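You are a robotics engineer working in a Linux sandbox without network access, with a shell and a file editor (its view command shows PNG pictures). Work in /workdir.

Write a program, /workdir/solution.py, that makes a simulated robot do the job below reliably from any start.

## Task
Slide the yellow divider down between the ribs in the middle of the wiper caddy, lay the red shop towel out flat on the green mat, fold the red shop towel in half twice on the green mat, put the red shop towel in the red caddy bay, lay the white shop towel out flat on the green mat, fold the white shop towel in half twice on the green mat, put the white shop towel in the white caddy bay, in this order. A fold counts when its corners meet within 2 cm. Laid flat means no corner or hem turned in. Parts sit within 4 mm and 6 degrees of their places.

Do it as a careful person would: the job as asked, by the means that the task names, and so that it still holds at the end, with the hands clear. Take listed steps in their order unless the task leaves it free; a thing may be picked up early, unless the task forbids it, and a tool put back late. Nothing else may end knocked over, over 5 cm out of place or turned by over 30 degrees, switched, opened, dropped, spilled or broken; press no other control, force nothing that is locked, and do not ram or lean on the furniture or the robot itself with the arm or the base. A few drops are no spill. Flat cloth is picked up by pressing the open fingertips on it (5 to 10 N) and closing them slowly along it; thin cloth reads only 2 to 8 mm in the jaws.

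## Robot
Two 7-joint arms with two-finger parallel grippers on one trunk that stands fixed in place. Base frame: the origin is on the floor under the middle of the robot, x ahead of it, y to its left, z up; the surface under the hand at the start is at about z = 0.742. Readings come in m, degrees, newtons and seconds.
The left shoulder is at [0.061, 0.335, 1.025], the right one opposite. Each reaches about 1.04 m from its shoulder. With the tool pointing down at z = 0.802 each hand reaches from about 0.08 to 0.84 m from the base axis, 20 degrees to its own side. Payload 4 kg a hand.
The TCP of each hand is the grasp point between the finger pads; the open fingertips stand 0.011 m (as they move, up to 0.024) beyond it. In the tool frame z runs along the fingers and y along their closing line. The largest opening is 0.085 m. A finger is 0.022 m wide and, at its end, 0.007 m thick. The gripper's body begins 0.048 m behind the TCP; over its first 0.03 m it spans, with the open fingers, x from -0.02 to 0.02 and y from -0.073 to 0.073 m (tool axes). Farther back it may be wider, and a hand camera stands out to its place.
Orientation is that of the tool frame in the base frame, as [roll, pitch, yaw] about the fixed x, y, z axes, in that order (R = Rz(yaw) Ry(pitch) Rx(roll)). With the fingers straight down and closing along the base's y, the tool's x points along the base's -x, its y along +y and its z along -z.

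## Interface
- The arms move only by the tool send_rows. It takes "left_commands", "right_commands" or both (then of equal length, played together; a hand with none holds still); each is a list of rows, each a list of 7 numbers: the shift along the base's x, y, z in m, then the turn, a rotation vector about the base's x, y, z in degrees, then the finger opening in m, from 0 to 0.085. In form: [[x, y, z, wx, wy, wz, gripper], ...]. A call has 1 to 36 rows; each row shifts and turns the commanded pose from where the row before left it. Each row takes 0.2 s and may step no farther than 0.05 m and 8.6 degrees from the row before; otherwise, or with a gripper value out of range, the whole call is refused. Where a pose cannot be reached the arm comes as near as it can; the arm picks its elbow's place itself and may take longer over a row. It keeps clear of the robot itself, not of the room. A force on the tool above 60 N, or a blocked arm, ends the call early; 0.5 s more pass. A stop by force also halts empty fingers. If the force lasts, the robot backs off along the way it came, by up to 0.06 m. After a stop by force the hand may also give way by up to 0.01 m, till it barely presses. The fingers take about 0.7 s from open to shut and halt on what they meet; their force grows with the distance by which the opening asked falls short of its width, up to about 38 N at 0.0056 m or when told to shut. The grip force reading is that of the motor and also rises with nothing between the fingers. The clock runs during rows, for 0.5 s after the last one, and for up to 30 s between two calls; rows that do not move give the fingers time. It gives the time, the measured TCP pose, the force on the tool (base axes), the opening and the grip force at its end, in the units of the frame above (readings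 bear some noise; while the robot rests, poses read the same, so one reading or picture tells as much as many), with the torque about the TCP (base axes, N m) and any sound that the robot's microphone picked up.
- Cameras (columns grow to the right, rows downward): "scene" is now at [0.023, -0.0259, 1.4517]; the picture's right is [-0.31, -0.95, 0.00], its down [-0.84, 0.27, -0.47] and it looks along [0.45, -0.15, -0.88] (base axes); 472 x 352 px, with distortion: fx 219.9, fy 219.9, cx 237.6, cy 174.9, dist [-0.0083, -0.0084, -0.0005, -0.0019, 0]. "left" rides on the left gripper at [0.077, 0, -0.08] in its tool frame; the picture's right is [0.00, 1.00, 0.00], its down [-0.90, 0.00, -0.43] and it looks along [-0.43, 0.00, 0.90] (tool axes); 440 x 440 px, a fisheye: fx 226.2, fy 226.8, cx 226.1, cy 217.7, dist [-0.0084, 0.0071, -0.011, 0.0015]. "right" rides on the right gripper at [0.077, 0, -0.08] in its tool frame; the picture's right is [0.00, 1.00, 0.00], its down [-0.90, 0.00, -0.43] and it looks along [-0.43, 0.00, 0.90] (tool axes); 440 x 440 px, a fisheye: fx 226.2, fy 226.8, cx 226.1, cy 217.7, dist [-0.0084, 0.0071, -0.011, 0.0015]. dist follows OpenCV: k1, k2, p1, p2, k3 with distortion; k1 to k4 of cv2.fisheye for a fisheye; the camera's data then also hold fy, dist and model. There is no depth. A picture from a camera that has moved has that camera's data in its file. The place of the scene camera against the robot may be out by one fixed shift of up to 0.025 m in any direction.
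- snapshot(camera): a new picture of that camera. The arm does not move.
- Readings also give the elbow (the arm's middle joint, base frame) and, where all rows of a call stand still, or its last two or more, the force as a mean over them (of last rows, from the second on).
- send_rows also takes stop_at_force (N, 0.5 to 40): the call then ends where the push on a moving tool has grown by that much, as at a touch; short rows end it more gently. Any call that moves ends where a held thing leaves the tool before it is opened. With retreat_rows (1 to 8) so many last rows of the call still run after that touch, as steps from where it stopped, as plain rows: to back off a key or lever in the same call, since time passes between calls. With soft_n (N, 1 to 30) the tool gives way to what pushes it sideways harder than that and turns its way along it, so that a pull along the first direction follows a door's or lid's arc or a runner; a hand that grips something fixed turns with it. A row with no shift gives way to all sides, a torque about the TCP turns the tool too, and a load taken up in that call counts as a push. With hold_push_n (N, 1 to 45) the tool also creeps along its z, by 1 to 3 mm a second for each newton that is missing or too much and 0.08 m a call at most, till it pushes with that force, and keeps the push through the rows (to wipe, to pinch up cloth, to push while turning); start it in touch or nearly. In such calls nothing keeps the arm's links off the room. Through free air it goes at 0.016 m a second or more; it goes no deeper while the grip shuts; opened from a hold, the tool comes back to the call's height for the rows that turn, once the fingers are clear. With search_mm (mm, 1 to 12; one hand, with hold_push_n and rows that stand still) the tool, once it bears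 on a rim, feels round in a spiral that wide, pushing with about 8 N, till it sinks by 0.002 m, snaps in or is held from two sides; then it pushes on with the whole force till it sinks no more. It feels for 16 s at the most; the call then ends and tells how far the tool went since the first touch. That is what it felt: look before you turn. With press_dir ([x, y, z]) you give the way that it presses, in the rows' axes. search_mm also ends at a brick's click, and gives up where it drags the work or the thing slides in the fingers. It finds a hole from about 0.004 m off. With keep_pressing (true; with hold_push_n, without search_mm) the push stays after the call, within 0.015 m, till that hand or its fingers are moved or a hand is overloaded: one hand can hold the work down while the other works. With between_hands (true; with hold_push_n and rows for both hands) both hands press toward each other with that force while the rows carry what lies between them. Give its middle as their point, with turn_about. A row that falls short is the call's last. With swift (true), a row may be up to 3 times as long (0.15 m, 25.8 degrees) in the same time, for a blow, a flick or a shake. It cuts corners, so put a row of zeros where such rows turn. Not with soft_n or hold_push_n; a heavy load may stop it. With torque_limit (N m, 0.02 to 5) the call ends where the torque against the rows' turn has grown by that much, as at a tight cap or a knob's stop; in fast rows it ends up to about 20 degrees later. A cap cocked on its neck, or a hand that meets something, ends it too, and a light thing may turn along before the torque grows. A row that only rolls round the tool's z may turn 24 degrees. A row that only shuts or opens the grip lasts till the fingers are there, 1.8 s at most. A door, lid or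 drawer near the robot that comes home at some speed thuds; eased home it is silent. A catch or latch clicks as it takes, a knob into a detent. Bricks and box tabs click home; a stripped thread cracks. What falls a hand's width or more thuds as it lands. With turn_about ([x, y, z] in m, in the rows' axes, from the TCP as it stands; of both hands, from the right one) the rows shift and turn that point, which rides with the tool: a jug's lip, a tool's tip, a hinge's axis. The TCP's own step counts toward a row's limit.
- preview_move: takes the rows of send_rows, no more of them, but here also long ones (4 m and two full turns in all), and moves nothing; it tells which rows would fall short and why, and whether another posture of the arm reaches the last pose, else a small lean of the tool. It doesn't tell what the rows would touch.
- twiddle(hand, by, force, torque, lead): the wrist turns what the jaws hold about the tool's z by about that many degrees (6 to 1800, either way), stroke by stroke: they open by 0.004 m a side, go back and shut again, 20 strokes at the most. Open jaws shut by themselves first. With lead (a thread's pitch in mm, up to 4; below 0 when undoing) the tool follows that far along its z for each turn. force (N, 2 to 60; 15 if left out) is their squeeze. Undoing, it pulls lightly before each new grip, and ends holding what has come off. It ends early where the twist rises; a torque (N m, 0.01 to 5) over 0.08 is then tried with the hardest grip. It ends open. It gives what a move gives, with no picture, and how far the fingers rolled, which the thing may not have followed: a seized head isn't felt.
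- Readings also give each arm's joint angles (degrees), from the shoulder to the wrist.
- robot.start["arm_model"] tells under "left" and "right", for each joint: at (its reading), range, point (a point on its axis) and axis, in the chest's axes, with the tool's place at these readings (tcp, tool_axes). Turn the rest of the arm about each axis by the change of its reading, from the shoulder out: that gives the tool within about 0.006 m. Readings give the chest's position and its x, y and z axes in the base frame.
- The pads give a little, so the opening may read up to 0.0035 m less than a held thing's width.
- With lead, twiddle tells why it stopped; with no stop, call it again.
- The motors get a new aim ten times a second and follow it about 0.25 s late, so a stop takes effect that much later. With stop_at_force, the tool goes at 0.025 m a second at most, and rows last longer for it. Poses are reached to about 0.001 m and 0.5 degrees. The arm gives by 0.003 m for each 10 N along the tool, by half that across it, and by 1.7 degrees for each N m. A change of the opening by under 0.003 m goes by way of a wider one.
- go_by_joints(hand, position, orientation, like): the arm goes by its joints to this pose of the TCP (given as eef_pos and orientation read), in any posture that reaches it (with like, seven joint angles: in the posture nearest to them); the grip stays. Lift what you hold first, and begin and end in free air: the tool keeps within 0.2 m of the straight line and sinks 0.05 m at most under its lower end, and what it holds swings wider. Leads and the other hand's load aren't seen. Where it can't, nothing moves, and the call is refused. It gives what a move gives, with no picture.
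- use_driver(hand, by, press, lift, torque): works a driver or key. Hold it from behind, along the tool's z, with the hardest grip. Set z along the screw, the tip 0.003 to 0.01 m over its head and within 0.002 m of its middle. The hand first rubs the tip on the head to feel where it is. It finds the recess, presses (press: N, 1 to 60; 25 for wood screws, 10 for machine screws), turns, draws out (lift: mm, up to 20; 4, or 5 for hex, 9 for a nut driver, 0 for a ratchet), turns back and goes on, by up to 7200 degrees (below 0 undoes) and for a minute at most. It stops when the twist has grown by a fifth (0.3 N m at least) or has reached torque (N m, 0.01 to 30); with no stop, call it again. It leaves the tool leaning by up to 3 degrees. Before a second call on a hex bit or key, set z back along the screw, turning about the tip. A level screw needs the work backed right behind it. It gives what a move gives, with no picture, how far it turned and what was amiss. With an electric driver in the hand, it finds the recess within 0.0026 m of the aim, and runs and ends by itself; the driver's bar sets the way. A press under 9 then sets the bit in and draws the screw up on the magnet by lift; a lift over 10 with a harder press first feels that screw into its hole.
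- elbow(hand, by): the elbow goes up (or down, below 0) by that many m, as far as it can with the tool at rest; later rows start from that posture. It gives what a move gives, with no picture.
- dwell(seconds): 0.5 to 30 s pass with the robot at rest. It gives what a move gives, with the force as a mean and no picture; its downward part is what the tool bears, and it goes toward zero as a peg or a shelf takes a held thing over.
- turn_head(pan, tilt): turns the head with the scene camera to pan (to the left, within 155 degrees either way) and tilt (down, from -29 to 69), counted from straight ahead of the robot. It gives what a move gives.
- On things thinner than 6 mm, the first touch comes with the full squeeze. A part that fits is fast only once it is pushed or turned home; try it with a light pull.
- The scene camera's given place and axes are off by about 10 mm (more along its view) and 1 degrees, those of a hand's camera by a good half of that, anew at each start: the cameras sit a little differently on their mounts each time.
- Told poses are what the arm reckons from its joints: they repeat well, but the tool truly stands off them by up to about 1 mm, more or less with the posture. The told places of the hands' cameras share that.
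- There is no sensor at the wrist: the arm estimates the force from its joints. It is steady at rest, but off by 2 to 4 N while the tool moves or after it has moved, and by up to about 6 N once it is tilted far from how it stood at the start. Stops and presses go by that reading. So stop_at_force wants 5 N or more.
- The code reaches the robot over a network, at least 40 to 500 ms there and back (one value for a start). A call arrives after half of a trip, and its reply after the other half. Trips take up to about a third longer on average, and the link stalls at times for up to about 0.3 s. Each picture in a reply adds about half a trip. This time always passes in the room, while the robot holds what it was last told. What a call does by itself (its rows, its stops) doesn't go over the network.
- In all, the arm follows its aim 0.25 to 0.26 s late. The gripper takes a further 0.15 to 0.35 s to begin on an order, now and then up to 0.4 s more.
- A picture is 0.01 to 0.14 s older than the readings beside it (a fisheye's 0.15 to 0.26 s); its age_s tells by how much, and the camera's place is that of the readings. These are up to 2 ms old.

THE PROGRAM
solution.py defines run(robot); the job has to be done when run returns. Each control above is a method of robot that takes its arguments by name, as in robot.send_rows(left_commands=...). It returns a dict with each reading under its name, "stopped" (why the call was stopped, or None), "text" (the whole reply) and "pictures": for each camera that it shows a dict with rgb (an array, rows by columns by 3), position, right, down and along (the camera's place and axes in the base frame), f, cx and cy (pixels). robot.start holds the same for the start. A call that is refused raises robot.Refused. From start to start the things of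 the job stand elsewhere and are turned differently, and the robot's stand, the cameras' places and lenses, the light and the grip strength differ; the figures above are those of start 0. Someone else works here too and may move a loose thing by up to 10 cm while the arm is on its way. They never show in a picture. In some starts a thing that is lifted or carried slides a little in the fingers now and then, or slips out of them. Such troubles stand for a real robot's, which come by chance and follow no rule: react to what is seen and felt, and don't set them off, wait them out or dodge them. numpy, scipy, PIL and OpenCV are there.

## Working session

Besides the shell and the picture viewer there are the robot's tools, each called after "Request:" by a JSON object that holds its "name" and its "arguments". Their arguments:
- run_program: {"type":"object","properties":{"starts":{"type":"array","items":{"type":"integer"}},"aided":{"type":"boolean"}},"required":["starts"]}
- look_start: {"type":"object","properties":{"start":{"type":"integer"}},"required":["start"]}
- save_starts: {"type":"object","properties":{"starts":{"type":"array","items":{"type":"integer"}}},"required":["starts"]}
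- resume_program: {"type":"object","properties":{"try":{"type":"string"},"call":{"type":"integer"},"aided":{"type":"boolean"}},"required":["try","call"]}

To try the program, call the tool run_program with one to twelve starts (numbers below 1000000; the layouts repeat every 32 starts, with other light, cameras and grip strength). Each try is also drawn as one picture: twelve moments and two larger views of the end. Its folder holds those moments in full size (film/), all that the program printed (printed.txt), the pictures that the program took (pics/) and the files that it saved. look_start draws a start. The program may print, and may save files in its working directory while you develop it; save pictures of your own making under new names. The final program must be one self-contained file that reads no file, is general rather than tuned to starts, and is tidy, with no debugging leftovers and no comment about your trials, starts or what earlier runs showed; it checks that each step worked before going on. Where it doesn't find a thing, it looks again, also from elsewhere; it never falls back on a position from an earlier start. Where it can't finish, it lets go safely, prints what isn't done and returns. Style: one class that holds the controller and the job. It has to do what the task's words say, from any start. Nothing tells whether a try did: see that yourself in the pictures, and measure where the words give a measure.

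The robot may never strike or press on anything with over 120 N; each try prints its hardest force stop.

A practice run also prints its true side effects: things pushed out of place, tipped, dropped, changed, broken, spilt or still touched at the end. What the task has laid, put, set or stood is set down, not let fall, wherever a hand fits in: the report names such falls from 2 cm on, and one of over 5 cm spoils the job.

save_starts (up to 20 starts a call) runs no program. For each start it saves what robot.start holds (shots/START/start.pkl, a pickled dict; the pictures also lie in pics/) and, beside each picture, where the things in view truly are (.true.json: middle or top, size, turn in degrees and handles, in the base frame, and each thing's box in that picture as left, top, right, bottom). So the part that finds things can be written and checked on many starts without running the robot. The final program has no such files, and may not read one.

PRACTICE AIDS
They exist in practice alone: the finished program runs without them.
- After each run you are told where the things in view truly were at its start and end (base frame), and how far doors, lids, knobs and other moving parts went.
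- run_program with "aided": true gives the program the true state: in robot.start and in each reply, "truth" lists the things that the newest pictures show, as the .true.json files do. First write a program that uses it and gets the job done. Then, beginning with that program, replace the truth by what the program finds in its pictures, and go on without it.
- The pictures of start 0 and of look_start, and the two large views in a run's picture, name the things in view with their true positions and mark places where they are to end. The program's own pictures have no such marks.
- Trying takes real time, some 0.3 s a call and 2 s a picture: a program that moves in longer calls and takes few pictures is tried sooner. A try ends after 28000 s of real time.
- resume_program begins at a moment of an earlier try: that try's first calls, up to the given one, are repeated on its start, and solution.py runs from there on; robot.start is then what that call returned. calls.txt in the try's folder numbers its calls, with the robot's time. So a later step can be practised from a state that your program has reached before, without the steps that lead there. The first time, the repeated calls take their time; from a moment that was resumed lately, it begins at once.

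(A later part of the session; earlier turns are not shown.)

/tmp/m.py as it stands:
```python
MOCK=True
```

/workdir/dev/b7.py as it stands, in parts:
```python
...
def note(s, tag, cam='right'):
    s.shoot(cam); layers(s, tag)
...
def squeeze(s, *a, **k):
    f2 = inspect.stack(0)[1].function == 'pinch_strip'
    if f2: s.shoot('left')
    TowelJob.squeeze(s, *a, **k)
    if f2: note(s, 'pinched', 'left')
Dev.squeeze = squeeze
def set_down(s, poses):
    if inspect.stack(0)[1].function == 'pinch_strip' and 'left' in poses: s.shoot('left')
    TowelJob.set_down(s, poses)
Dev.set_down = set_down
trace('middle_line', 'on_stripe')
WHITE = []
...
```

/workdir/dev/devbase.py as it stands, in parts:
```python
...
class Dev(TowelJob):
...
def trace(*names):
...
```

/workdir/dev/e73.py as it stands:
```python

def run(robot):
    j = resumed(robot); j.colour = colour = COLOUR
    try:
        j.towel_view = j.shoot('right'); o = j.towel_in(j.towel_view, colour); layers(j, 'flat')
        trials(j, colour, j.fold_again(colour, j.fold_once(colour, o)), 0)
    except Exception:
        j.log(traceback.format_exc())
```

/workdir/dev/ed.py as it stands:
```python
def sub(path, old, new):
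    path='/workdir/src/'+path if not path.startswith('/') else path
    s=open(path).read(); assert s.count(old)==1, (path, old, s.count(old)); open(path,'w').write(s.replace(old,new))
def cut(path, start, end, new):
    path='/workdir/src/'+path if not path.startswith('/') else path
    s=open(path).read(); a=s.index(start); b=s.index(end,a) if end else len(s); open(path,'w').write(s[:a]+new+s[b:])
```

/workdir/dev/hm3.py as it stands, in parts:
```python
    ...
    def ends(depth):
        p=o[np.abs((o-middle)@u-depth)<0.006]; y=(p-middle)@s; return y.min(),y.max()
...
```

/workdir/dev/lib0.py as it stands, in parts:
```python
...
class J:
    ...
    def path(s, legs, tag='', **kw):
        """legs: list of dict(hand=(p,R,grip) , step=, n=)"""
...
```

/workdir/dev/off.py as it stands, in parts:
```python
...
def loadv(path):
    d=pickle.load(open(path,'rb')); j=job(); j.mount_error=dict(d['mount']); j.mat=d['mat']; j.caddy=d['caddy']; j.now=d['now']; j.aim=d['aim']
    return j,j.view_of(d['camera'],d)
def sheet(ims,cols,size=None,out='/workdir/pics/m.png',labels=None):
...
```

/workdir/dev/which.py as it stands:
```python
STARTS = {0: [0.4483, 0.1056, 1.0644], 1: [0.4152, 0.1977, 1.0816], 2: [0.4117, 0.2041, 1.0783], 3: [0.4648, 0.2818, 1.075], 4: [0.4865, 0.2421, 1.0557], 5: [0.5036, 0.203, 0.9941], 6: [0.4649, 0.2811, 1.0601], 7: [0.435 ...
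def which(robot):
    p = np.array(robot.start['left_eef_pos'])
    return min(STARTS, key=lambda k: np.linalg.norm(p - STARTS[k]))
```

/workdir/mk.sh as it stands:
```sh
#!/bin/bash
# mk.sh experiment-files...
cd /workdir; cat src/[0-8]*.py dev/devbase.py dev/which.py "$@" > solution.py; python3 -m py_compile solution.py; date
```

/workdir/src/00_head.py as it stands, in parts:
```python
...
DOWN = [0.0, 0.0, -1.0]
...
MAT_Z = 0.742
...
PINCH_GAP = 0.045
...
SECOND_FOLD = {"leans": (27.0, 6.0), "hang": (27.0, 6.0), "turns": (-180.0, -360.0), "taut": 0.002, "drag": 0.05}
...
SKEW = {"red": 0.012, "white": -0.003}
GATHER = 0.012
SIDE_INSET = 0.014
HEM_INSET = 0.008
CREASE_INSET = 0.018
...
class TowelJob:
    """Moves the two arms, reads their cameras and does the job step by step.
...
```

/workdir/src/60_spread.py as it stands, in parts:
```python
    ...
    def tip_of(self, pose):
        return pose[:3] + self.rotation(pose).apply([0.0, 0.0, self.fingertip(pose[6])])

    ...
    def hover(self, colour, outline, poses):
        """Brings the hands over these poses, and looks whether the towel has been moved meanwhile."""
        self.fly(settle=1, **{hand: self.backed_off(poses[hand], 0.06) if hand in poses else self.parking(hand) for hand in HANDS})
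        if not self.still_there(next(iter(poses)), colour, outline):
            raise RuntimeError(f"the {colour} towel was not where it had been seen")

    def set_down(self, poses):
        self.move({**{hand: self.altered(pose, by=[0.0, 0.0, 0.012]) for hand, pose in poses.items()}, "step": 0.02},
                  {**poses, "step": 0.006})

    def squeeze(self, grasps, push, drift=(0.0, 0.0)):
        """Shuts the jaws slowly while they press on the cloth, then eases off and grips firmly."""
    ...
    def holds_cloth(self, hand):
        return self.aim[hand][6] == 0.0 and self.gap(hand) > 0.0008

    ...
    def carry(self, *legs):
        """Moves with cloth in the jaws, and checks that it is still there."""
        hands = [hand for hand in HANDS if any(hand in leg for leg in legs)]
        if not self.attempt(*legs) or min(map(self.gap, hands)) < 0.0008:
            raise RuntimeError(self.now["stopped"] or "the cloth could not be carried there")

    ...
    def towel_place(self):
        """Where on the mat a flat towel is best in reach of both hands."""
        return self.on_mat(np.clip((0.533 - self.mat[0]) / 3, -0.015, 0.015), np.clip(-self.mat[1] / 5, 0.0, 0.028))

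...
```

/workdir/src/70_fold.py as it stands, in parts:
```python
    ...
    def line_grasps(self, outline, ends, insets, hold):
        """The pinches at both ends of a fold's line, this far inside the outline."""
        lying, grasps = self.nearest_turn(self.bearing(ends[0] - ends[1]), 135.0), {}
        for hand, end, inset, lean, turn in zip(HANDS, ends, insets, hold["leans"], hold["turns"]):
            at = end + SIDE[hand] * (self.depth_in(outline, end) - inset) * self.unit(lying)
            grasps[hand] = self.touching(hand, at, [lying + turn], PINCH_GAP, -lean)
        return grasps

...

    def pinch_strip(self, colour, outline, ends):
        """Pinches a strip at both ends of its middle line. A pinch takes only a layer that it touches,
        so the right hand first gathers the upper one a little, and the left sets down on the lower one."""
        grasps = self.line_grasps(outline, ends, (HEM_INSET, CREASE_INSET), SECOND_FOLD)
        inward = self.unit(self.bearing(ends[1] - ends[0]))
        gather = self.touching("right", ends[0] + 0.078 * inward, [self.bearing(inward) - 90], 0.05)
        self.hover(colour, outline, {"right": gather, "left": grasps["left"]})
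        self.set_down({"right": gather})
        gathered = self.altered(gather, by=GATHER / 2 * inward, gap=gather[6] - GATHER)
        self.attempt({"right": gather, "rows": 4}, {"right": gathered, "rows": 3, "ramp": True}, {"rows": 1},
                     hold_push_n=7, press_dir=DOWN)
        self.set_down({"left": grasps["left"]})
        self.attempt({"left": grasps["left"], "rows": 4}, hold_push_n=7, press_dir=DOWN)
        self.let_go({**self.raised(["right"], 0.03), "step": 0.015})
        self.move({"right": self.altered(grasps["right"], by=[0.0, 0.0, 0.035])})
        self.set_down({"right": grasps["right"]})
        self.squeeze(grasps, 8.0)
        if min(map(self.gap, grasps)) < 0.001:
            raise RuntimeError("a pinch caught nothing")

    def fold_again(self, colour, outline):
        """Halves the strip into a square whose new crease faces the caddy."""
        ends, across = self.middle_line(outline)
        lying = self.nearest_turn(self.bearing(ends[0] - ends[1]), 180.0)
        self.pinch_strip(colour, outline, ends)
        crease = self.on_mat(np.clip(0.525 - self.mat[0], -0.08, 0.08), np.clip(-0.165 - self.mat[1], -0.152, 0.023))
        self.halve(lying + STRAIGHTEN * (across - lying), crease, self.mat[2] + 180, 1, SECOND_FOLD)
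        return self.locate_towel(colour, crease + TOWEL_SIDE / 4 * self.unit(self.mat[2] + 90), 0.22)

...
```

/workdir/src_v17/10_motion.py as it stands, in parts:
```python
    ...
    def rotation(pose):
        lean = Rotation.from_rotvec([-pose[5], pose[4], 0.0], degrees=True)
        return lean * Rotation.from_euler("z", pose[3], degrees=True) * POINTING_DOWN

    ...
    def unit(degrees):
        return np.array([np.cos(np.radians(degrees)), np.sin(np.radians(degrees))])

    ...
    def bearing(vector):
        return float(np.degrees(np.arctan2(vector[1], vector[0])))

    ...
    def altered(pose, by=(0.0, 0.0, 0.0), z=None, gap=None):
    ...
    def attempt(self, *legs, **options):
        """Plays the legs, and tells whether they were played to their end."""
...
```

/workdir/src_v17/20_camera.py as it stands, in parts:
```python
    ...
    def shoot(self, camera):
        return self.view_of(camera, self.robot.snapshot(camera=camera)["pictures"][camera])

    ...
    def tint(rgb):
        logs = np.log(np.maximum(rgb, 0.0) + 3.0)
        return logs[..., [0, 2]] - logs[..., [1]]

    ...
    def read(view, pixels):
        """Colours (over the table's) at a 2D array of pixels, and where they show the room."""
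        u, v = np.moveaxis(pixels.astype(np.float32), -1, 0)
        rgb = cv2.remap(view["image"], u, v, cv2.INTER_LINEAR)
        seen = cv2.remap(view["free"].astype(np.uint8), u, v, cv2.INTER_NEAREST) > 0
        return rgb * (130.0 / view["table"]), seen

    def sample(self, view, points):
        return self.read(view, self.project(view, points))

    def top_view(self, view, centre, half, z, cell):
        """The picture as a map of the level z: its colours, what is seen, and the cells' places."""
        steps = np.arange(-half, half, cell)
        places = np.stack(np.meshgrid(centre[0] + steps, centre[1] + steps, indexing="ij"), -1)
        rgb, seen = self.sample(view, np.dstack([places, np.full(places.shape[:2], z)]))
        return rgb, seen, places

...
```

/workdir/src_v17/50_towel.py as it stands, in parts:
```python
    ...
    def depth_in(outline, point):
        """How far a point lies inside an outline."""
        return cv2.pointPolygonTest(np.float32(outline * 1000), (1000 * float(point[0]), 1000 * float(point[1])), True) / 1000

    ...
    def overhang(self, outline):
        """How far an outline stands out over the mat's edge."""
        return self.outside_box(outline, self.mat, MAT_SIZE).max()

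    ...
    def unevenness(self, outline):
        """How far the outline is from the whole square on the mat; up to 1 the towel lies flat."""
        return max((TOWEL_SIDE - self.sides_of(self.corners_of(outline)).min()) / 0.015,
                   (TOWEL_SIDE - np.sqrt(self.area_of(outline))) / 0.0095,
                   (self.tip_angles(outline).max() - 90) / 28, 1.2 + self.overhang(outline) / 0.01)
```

View /workdir/pics/m.png

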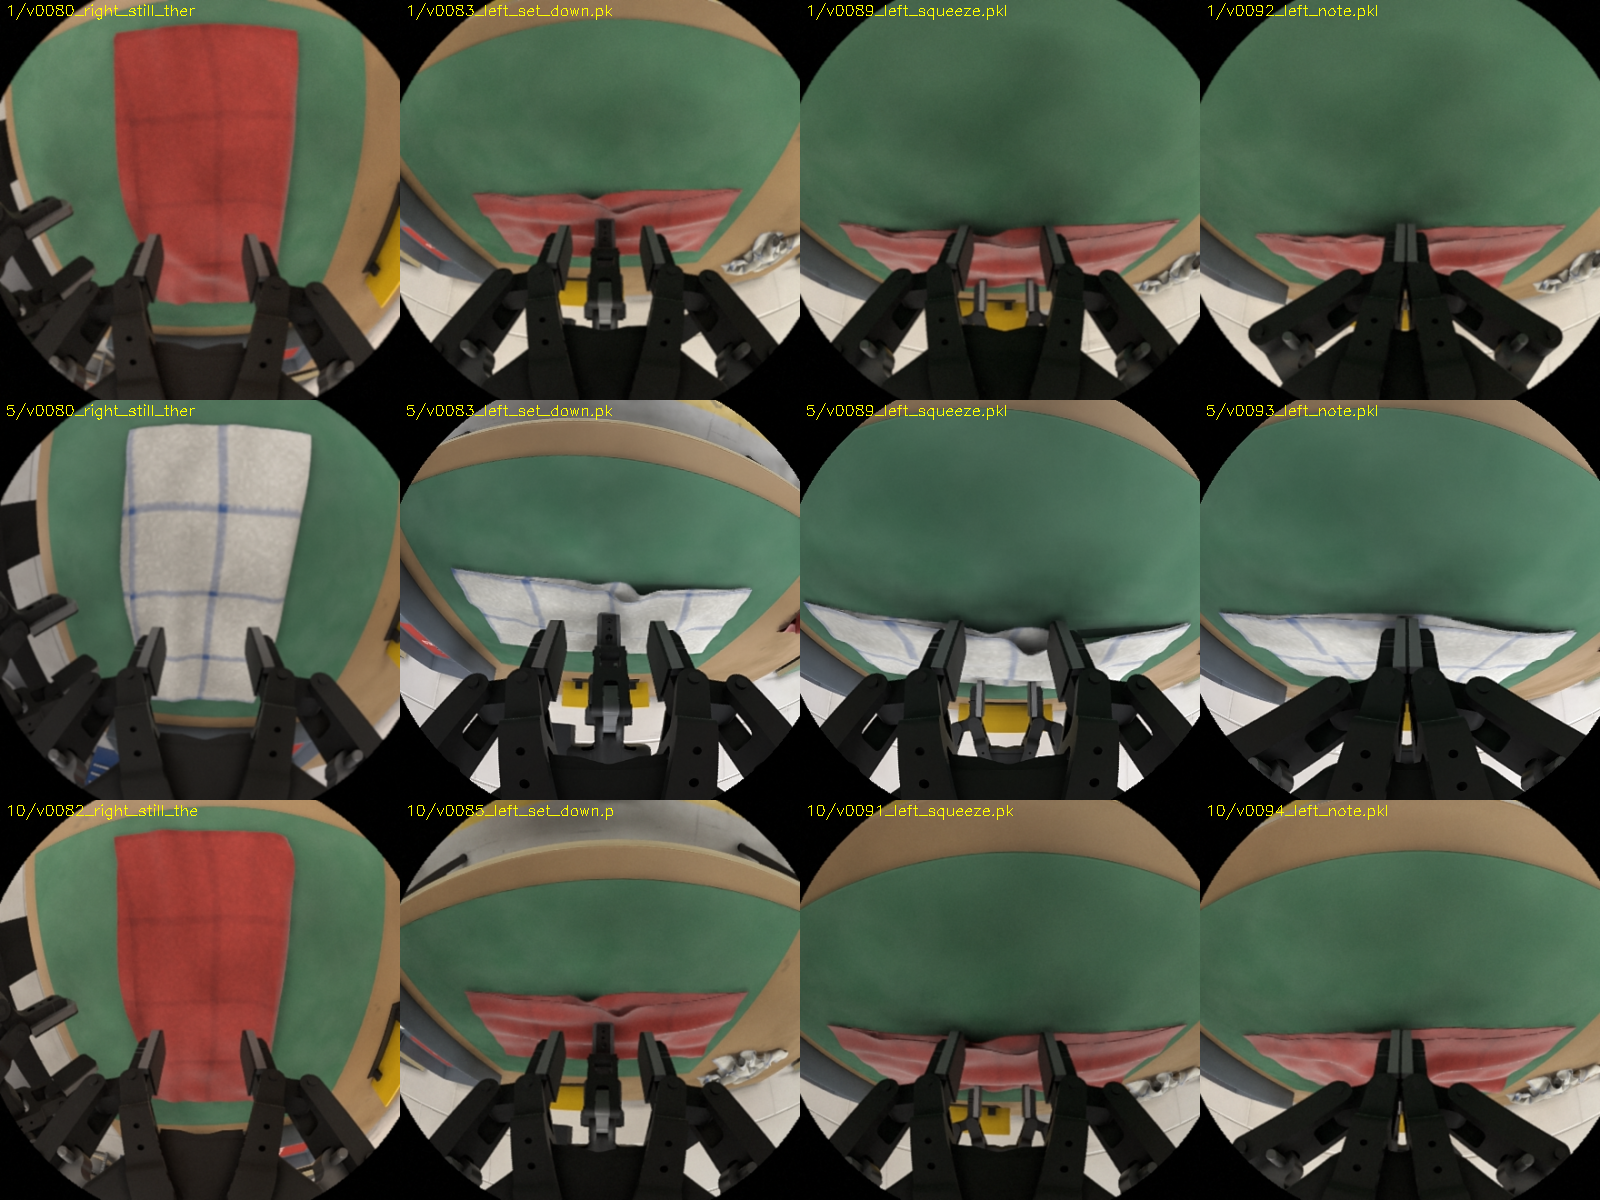

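```bash
cd /workdir && cp -r src src_v18 && cat src/20_camera.py | sed -n 1,110p; cat dev/off.py; cat dev/b4.py; cat ph.sh
```

```text
    # ------------------------------------------------------------------ cameras

    def shoot(self, camera):
        return self.view_of(camera, self.robot.snapshot(camera=camera)["pictures"][camera])

    def view_of(self, camera, picture):
        """A picture with its camera's place, the pixels that show the room, and their tints."""
        view = dict(picture, camera=camera,
                    axes=np.array([picture["right"], picture["down"], picture["along"]], float))
        rgb = cv2.GaussianBlur(np.asarray(picture["rgb"], np.float32), (0, 0), 0.7)
        rows, columns = np.indices(rgb.shape[:2])
        free = np.ones(rgb.shape[:2], bool)
        if camera != "scene":
            aside, gap = np.abs(columns - picture["cx"]), self.gap(camera)
            free = (rows < 243) | ((aside < max(1300 * gap - 50, 600 * gap - 8)) & (rows < 345))
            free |= (aside > 48 + 950 * gap) & (rows < 285)
            free &= np.hypot(columns - picture["cx"], rows - picture["cy"]) < 240
        free[:2], free[-2:], free[:, :2], free[:, -2:] = False, False, False, False
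        view["image"], view["free"] = rgb, free
        view["table"] = self.table_colour(view)
        return view

    @staticmethod
    def tint(rgb):
        logs = np.log(np.maximum(rgb, 0.0) + 3.0)
        return logs[..., [0, 2]] - logs[..., [1]]

    def table_colour(self, view):
        """The table top's colour in this picture, the reference for all other colours."""
        rgb = view["image"][view["free"] & (view["image"][..., 1] > 50)]
        tints, centre = self.tint(rgb), TABLE_TINT
        for radius in (0.2, 0.12, 0.08):
            near = np.linalg.norm(tints - centre, axis=1) < radius
            if near.sum() < 200:
                return 130.0 * np.exp([centre[0], 0.0, centre[1]])
            centre = np.median(tints[near], axis=0)
        return np.median(rgb[near], axis=0)

    def placed(self, view, error=None):
        """The camera's place and axes, with the error of its mount taken out."""
        if error is None:
            error = self.mount_error.get(view["camera"], np.zeros(6))
        return (view["position"] + error[:3] @ view["axes"],
                Rotation.from_rotvec(error[3:]).as_matrix() @ view["axes"])

    def project(self, view, points):
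        position, axes = self.placed(view)
        x, y, z = np.moveaxis((np.asarray(points, float) - position) @ axes.T, -1, 0)
        k = view["dist"]
        if view["model"] == "fisheye":
            radius = np.hypot(x, y) + 1e-12
            angle = np.arctan2(radius, z)
            scale = angle * np.polyval([k[3], k[2], k[1], k[0], 1.0], angle ** 2) / radius
        else:
            z = np.maximum(z, 1e-6)
            scale = np.polyval([k[1], k[0], 1.0], np.minimum((x * x + y * y) / z ** 2, 2.5)) / z
        return np.stack([view["cx"] + view["f"] * x * scale, view["cy"] + view["fy"] * y * scale], -1)

    def rays(self, view, pixels, error=None):
        """The place of a hand's camera and the directions in which it sees these pixels."""
        position, axes = self.placed(view, error)
        offset = (np.asarray(pixels, float) - [view["cx"], view["cy"]]) / [view["f"], view["fy"]]
        radius = np.linalg.norm(offset, axis=-1, keepdims=True) + 1e-12
        angle, k = radius, view["dist"]
        for _ in range(5):
            angle = radius / np.polyval([k[3], k[2], k[1], k[0], 1.0], angle ** 2)
        return position, np.concatenate([offset / radius * np.sin(angle), np.cos(angle)], -1) @ axes

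    def on_level(self, view, pixels, z, error=None):
        position, directions = self.rays(view, pixels, error)
        return position[:2] + directions[..., :2] * (z - position[2]) / directions[..., 2:]

    @staticmethod
    def read(view, pixels):
        """Colours (over the table's) at a 2D array of pixels, and where they show the room."""
        u, v = np.moveaxis(pixels.astype(np.float32), -1, 0)
        rgb = cv2.remap(view["image"], u, v, cv2.INTER_LINEAR)
        seen = cv2.remap(view["free"].astype(np.uint8), u, v, cv2.INTER_NEAREST) > 0
        return rgb * (130.0 / view["table"]), seen

    def sample(self, view, points):
        return self.read(view, self.project(view, points))

    def top_view(self, view, centre, half, z, cell):
        """The picture as a map of the level z: its colours, what is seen, and the cells' places."""
        steps = np.arange(-half, half, cell)
        places = np.stack(np.meshgrid(centre[0] + steps, centre[1] + steps, indexing="ij"), -1)
        rgb, seen = self.sample(view, np.dstack([places, np.full(places.shape[:2], z)]))
        return rgb, seen, places

    def mask_of(self, rgb, colour):
        tints = self.tint(rgb)
        nearest = np.argmin([np.linalg.norm(tints - tint, axis=-1) for _, tint in TINTS], axis=0)
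        return np.array([name == colour for name, _ in TINTS])[nearest] & (rgb.max(axis=-1) > 40)

    @staticmethod
    def patches(mask, least=1):
        """The connected parts of a mask with their holes filled, the largest first."""
        contours, _ = cv2.findContours(mask.astype(np.uint8), cv2.RETR_EXTERNAL, cv2.CHAIN_APPROX_NONE)
        contours = sorted((c for c in contours if cv2.contourArea(c) >= least),
                          key=cv2.contourArea, reverse=True)
        return [cv2.drawContours(np.zeros(mask.shape, np.uint8), [c], -1, 1, -1) > 0 for c in contours]

    def box_of(self, points, near_turn=0.0):
        """Middle, size and turn of the least rectangle round the points, turned about as given."""
        _, _, turn = cv2.minAreaRect(np.asarray(points, np.float32) * 1000)
        turn = self.nearest_turn(turn, near_turn, 90.0)
        axes = np.array([self.unit(turn), self.unit(turn + 90)])
        low, high = (points @ axes.T).min(axis=0), (points @ axes.T).max(axis=0)
        return (low + high) / 2 @ axes, high - low, turn
"""Offline access to the job class."""
import glob, pickle, sys, numpy as np, cv2
np.set_printoptions(precision=4, suppress=True, linewidth=200)
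ns={}
exec(compile(''.join(open(f).read() for f in sorted(glob.glob('/workdir/src/[0-8]*.py'))),'src','exec'),ns)
globals().update({k:v for k,v in ns.items() if not k.startswith('__')})
class R: pass
def job(start=0):
    r=R(); r.start=pickle.load(open(f'/workdir/shots/{start}/start.pkl','rb')); return TowelJob(r)
def loadv(path):
    d=pickle.load(open(path,'rb')); j=job(); j.mount_error=dict(d['mount']); j.mat=d['mat']; j.caddy=d['caddy']; j.now=d['now']; j.aim=d['aim']
    return j,j.view_of(d['camera'],d)
def sheet(ims,cols,size=None,out='/workdir/pics/m.png',labels=None):
    ims=[np.clip(i,0,255).astype(np.uint8) for i in ims]
    if size: ims=[cv2.resize(i,(size,int(size*i.shape[0]/i.shape[1])),interpolation=cv2.INTER_AREA if i.shape[1]>size else cv2.INTER_CUBIC) for i in ims]
    h=max(i.shape[0] for i in ims); w=max(i.shape[1] for i in ims)
    W=np.zeros((h*((len(ims)+cols-1)//cols),w*cols,3),np.uint8)
    for k,i in enumerate(ims):
        i=np.ascontiguousarray(i)
        if labels: cv2.putText(i,str(labels[k]),(2,12),0,0.42,(255,255,0),1,cv2.LINE_AA)
        W[h*(k//cols):h*(k//cols)+i.shape[0],w*(k%cols):w*(k%cols)+i.shape[1]]=i
    cv2.imwrite(out,W[:,:,::-1])


import random, inspect
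G = globals()
LIMIT = 760
def vary(j, **choices):
    picked = {k: random.choice(v) for k, v in choices.items()}
    G.update(picked); j.log('   VAR', picked)
def layers(j, tag):
    t = j.T(j.colour + ' shop towel')
    if not t: return
    a = 1000 * np.array(t['own_corners'])
    if tag == 'flat':
        m = a.mean(axis=0); ang = np.degrees(np.arctan2(a[:, 1] - m[1], a[:, 0] - m[0]))
        j.order = list(np.argsort(ang))
        j.log('   PHASE flat', j.colour, 't', j.robot.t, 'sides', np.linalg.norm(a - np.roll(a, -1, 0), axis=1).round(), 'diag', np.round([np.linalg.norm(a[0] - a[2]), np.linalg.norm(a[1] - a[3])]), 'z', (a[:, 2] - 742).round(), 'top', t['top_z'], 'open', t['lies_open'])
        return
    a = a[j.order]; d = sorted(np.linalg.norm(p - q) for p, q in itertools.combinations(a, 2)); m = a.mean(axis=0)
    f = lambda v: '[' + ' '.join('%3.0f' % x for x in v) + ']'
    j.log('   PHASE', tag, 'max %.0f' % (d[1] if tag == 'F1' else d[-1]), 'x', f(a[:, 0] - m[0]), 'y', f(a[:, 1] - m[1]), 'z', f(a[:, 2] - 742), 'at', f(m[:2]), 'top', t['top_z'], t['lies_open'], 'gap %.1f %.1f' % (1000 * j.gap('left'), 1000 * j.gap('right')))
def wrap(name, tag=None, after=None, **choices):
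    base = getattr(Dev, name)
    def f(s, *a, **k):
        if choices: vary(s, **choices)
        if a and isinstance(a[0], str) and a[0] in ('red', 'white'): s.colour = a[0]
        s.log('   DO', name, 't', s.robot.t)
        if s.robot.t > LIMIT and name in ('hang_and_lay', 'drag', 'shake_out', 'insert_divider'): raise TimeoutError
        try: r = base(s, *a, **k)
        except RuntimeError as e:
            s.log('   TROUBLE in', name, e); raise
        if tag: layers(s, tag)
        if after: after(s)
        return r
    setattr(Dev, name, f)
def carry(s, *legs):
    who, up = [f.function for f in inspect.stack(0)[1:3]]
    second = who == 'halve' and up == 'fold_again'
    if second and len(legs) == 4: s.shoot('right'); s.shoot('left'); layers(s, 'pinched')
    if who == 'stow' and len(legs) == 3: s.shoot('right'); layers(s, 'taken')
    TowelJob.carry(s, *legs)
    if who == 'stow': s.shoot('right'); layers(s, {3: 'lifted', 2: 'hung'}.get(len(legs), 'in'))
    if second: s.shoot('right'); layers(s, 'hanging' if len(legs) == 4 else 'laid')
Dev.carry = carry
def squeeze(s, *a, **k):
    if inspect.stack(0)[1].function == 'fold_again': s.shoot('right'); layers(s, 'peeled')
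    TowelJob.squeeze(s, *a, **k)
Dev.squeeze = squeeze
Dev.unevenness = lambda s, o: s.log('   unevenness =', TowelJob.unevenness(s, o)) or TowelJob.unevenness(s, o)
trace('is_folded', 'divider_is_seated', 'slide_in', 'line_up', 'choose_hold', 'divider_between', 'pick_up_fallen')
def setup(F1={}, F2={}, ST={}):
    for n in ('hang_and_lay', 'drag', 'shake_out', 'pull_apart', 'insert_divider', 'level_divider', 'stand_up', 'locate_caddy', 'withdraw'): wrap(n)
    wrap('spread', 'flat'); wrap('fold_once', 'F1', **F1); wrap('fold_again', 'F2', **F2); wrap('stow', 'stowed', **ST)
def run(robot):
    j = Dev(robot)
    try:
        j.work()
        j.log('DONE t', j.robot.t)
    except Exception:
        j.log(traceback.format_exc())
        j.withdraw()
#!/bin/bash
cd /workdir; date; d=$(ls runs | tail -1 | cut -c1-3); for r in runs/${d}_*; do echo "== $r"; grep -h "${1:-PHASE\|TROUBLE\|DONE\|Error\|GAPS\|VAR}" $r/log.txt | cut -c4-${2:-130}; done
```

```bash
cd /workdir && ./ph.sh 'PHASE\|TROUBLE\|Error\|uneven' 130 | sed -n '/093_start2$/,/093_start5/p' | sed 's/PHASE //' | head -60; python3 dev/seq.py 093_start2:white 093_start3:white
```

```text
== runs/093_start2
unevenness = 26.79084992047443
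unevenness = 3.1254388090379357
unevenness = 2.237086649203705
unevenness = 1.1971552398337515
unevenness = 1.1575942229487983
unevenness = 1.4537720288031348
 if s.robot.t > LIMIT and name in ('hang_and_lay', 'drag', 'shake_out', 'insert_divider'): raise TimeoutError
eoutError
== runs/093_start3
unevenness = 26.237858592577677
unevenness = 4.676938963740639
unevenness = 2.4285871287462144
unevenness = 1.1629215752772222
unevenness = 1.1120684925050934
 if s.robot.t > LIMIT and name in ('hang_and_lay', 'drag', 'shake_out', 'insert_divider'): raise TimeoutError
eoutError
== runs/093_start5
```

View /workdir/pics/m.png

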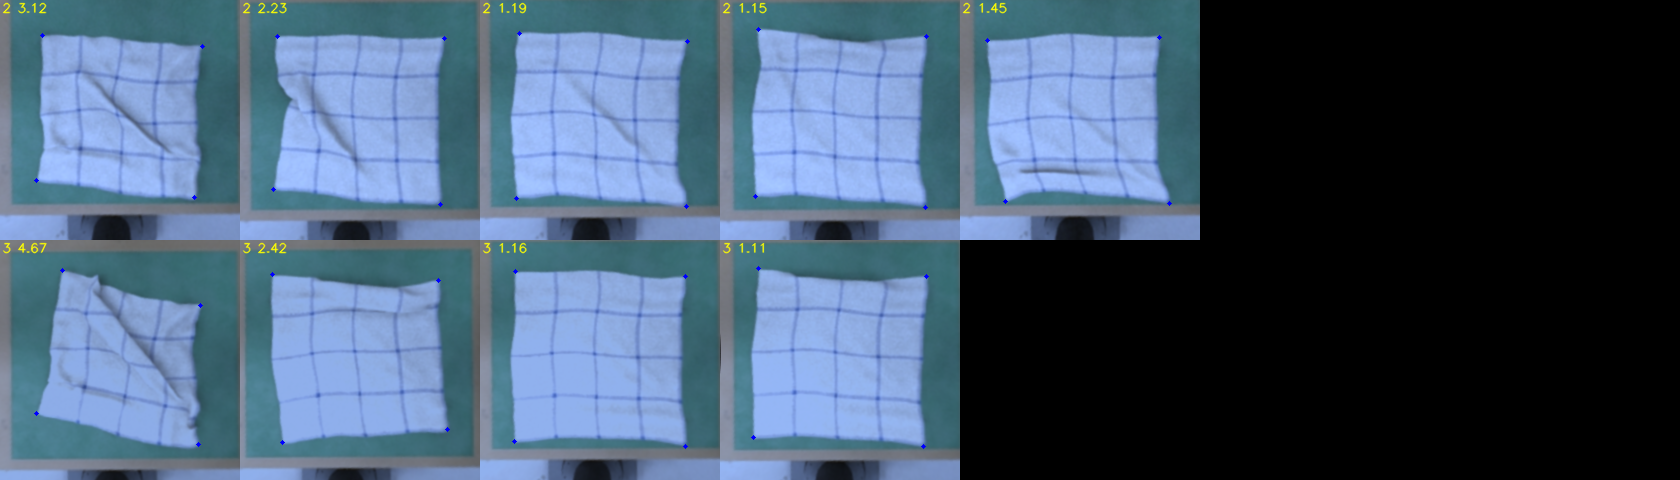

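```bash
cd /workdir && cat > /tmp/e.py <<'EOF'
import sys; sys.path.insert(0,'dev')
from ed import *
sub('50_towel.py','1.2 + self.overhang(outline) / 0.01','1.0 + self.overhang(outline) / 0.01')
sub('60_spread.py','np.clip((0.533 - self.mat[0]) / 3, -0.015, 0.015)','np.clip((0.533 - self.mat[0]) / 3, -0.007, 0.015)')
cut('70_fold.py','    def pinch_strip(','    def fold_again(','''    def hem_ahead(self, point, inward):
        """How far inward of this point the left hand's camera sees the cloth begin under each finger."""
        view, depths, found = self.shoot("left"), np.arange(-0.03, 0.04, 0.0005), []
        for side in (-1, 1):
            aside = (side * (PINCH_GAP / 2 + np.arange(-0.004, 0.006, 0.001)))[:, None, None] * self.unit(self.bearing(inward) + 90)
            places = point + aside + depths[:, None] * inward
            rgb, _ = self.sample(view, np.dstack([places, np.full(places.shape[:2], MAT_Z + 0.002)]))
            redness = self.tint(rgb.mean(axis=0))[:, 0]
            bare = np.median(redness[:16])
            found.append(depths[np.argmax(redness > bare + 0.45 * (redness.max() - bare))])
        return np.clip(found, -0.015, 0.025)

    def pinch_strip(self, colour, outline, ends):
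        """Pinches a strip at both ends of its middle line. A pinch takes only a layer that it touches, so the
        right hand first draws the upper one back by the crease, and the left sets down on the lower one."""
        grasps = self.line_grasps(outline, ends, (HEM_INSET, CREASE_INSET), SECOND_FOLD)
        inward = self.unit(self.bearing(ends[1] - ends[0]))
        self.hover(colour, outline, grasps)
        self.set_down({"right": grasps["right"]})
        self.squeeze(["right"], 8.0)
        held = self.aim["right"]
        self.carry({"right": self.altered(held, by=[0.0, 0.0, PULL_LIFT]), "step": 0.006},
                   {"right": self.altered(held, by=[*PULL * inward, PULL_LIFT]), "step": 0.004})
        hem = ends[0] - self.depth_in(outline, ends[0]) * inward
        hem_grasp = self.altered(grasps["left"], by=self.hem_ahead(hem, inward).max() * inward)
        self.set_down({"left": hem_grasp})
        self.attempt({"left": hem_grasp, "rows": 4}, hold_push_n=7, press_dir=DOWN)
        self.carry({"right": self.altered(held, by=[*(PULL - PULL_BACK) * inward, 0.002]), "step": 0.005})
        self.squeeze(["left"], 8.0)
        if not self.holds_cloth("left"):
            raise RuntimeError("a pinch caught nothing")

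''')
sub('00_head.py','GATHER = 0.012\n','PULL = 0.014\nPULL_BACK = 0.01\nPULL_LIFT = 0.008\n')
EOF
python3 /tmp/e.py && cat > /tmp/t.py <<'EOF'
import sys; sys.path.insert(0,'dev')
from off import *
ims=[];lab=[]
for r in sorted(glob.glob('runs/093_*')):
    f=glob.glob(r+'/v*left_set_down.pkl')
    if not f: continue
    j,v=loadv(f[0]); j.shoot=lambda c:v
    pose=j.aim['left']; g=j.altered(pose,by=j.rotation(pose).apply([0,0,0.06])); tip=j.tip_of(g)
    inward=j.unit(pose[3]); hem=tip[:2]-(0.008+0.0059)*inward
    h=j.hem_ahead(hem,inward); print(r,pose.round(3),h*1000)
    rgb,seen,pl=j.top_view(v,hem,0.06,0.744,0.0004)
    im=np.clip(rgb,0,255).astype(np.uint8).copy()
    for s,d in zip((-1,1),h):
        p=hem+s*0.023*j.unit(pose[3]+90)+d*inward; q=((p-pl[0,0])/0.0004).astype(int)
        cv2.circle(im,(int(q[1]),int(q[0])),2,(255,255,0),-1)
    ims.append(im[::-1,::-1]); lab.append(r[9:])
sheet(ims,5,labels=lab)
EOF
python3 /tmp/t.py
```

```text
runs/093_start0 [  0.408  -0.11    0.822  -2.946 -26.964   1.388   0.045] [16.5 10.5]
runs/093_start1 [  0.407  -0.063   0.822  -1.81  -26.987   0.853   0.045] [14.5  9. ]
runs/093_start10 [  0.416  -0.057   0.822  -2.599 -26.972   1.225   0.045] [16.5  9.5]
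runs/093_start13 [  0.415  -0.047   0.822   3.25  -26.957  -1.531   0.045] [10.5 16. ]
runs/093_start14 [  0.413  -0.023   0.822   4.895 -26.902  -2.304   0.045] [12. 15.]
runs/093_start15 [  0.417  -0.109   0.822  -2.004 -26.983   0.944   0.045] [12.5  6.5]
runs/093_start17 [  0.408  -0.032   0.823  -2.23  -26.98    1.05    0.045] [13.5 19. ]
runs/093_start5 [  0.413  -0.051   0.822   4.507 -26.916  -2.122   0.045] [12.5 19.5]
runs/093_start7 [  0.415  -0.056   0.824  -3.54  -26.948   1.667   0.045] [15.5  7. ]
runs/093_start9 [  0.414  -0.051   0.822   3.466 -26.951  -1.632   0.045] [ 8.5 15. ]
```

View /workdir/pics/m.png

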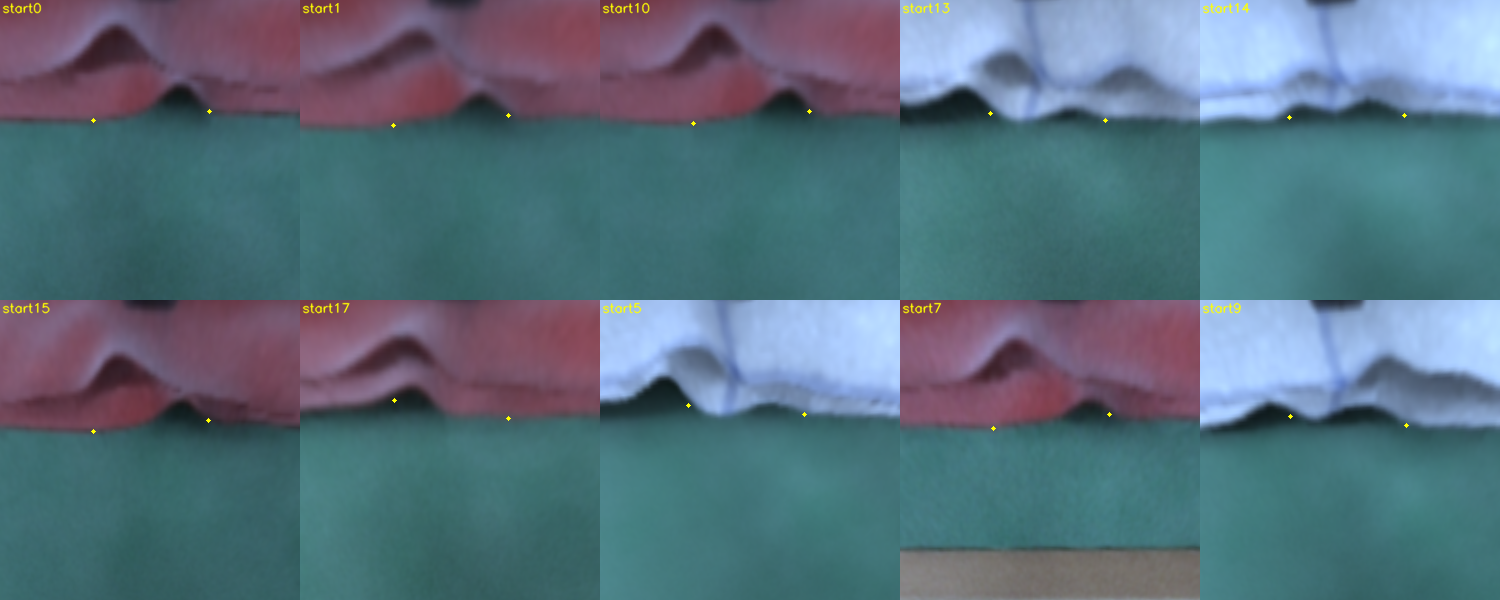

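```bash
cd /workdir && cat > /tmp/e.py <<'EOF'
import sys; sys.path.insert(0,'dev')
from ed import *
cut('70_fold.py','    def hem_ahead(','    def pinch_strip(','''    def hem_ahead(self, point, inward):
        """How far inward of this point the left hand's camera sees the cloth begin. Where the hem
        stands off the mat it seems farther away than it is, so its nearer parts count."""
        depths, aside = np.meshgrid(np.arange(-0.025, 0.04, 0.0005), np.arange(-0.036, 0.037, 0.002))
        places = point + depths[..., None] * inward + aside[..., None] * self.unit(self.bearing(inward) + 90)
        rgb, _ = self.sample(self.shoot("left"), np.dstack([places, np.full(depths.shape, MAT_Z + 0.002)]))
        redness = self.tint(rgb)[..., 0]
        cloth = redness > (np.median(redness[:, :12]) + np.percentile(redness, 85)) / 2
        return np.clip(np.percentile(depths[0, np.argmax(cloth, axis=1)], 30), -0.015, 0.025)

''')
sub('70_fold.py','self.hem_ahead(hem, inward).max() * inward','self.hem_ahead(hem, inward) * inward')
EOF
python3 /tmp/e.py && sed -i 's/zip((-1,1),h)/zip((-1,1),(h,h))/' /tmp/t.py && python3 /tmp/t.py
cat > /tmp/e2.py <<'EOF'
s=open('/workdir/dev/b7.py').read()
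s=s.replace("""    if f2: s.shoot('left')
    TowelJob.squeeze(s, *a, **k)
    if f2: note(s, 'pinched', 'left')""","""    if f2 and 'left' in a[0]: s.shoot('left')
    TowelJob.squeeze(s, *a, **k)
    if f2: note(s, 'pinched' + a[0][0], 'left')""")
s=s.replace("""def set_down(s, poses):
    if inspect.stack(0)[1].function == 'pinch_strip' and 'left' in poses: s.shoot('left')
    TowelJob.set_down(s, poses)
Dev.set_down = set_down
trace('middle_line', 'on_stripe')""","""trace('middle_line', 'on_stripe', 'hem_ahead')""")
open('/workdir/dev/b7.py','w').write(s)
EOF
python3 /tmp/e2.py
cat > dev/var.py <<'EOF'
BATCH = [0,1,7,15,17,10,2,3,9,14,5,13]
WHITE = [2,3,9,14,5,13]
VARY = dict(SET=(1, [dict(SECOND_FOLD=dict(SECOND_FOLD, hang=h)) for h in ((27.0, 6.0), (27.0, -8.0))]), PULL_BACK=(2, [0.012, 0.006, 0.012]), HEM_INSET=(2, [0.010, 0.010, 0.012]))
EOF
./mk.sh dev/state.py dev/b4.py dev/b7.py dev/e73.py dev/args.py /tmp/m.py && python3 dev/mock.py runs/070_start1/v0078* 2>&1 | tail -25 | cut -c1-200
```

```text
runs/093_start0 [  0.408  -0.11    0.822  -2.946 -26.964   1.388   0.045] 11.40000000000003
runs/093_start1 [  0.407  -0.063   0.822  -1.81  -26.987   0.853   0.045] 10.50000000000003
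runs/093_start10 [  0.416  -0.057   0.822  -2.599 -26.972   1.225   0.045] 10.900000000000029
runs/093_start13 [  0.415  -0.047   0.822   3.25  -26.957  -1.531   0.045] 11.50000000000003
runs/093_start14 [  0.413  -0.023   0.822   4.895 -26.902  -2.304   0.045] 13.900000000000032
runs/093_start15 [  0.417  -0.109   0.822  -2.004 -26.983   0.944   0.045] 7.400000000000027
runs/093_start17 [  0.408  -0.032   0.823  -2.23  -26.98    1.05    0.045] 13.500000000000032
runs/093_start5 [  0.413  -0.051   0.822   4.507 -26.916  -2.122   0.045] 14.000000000000034
runs/093_start7 [  0.415  -0.056   0.824  -3.54  -26.948   1.667   0.045] 8.900000000000027
runs/093_start9 [  0.414  -0.051   0.822   3.466 -26.951  -1.632   0.045] 12.000000000000032
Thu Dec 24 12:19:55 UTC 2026
17
mock time 227
```

```bash
cd /workdir && ./mk.sh dev/b4.py dev/b7.py dev/var.py
```

```text
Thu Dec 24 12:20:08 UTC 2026
```

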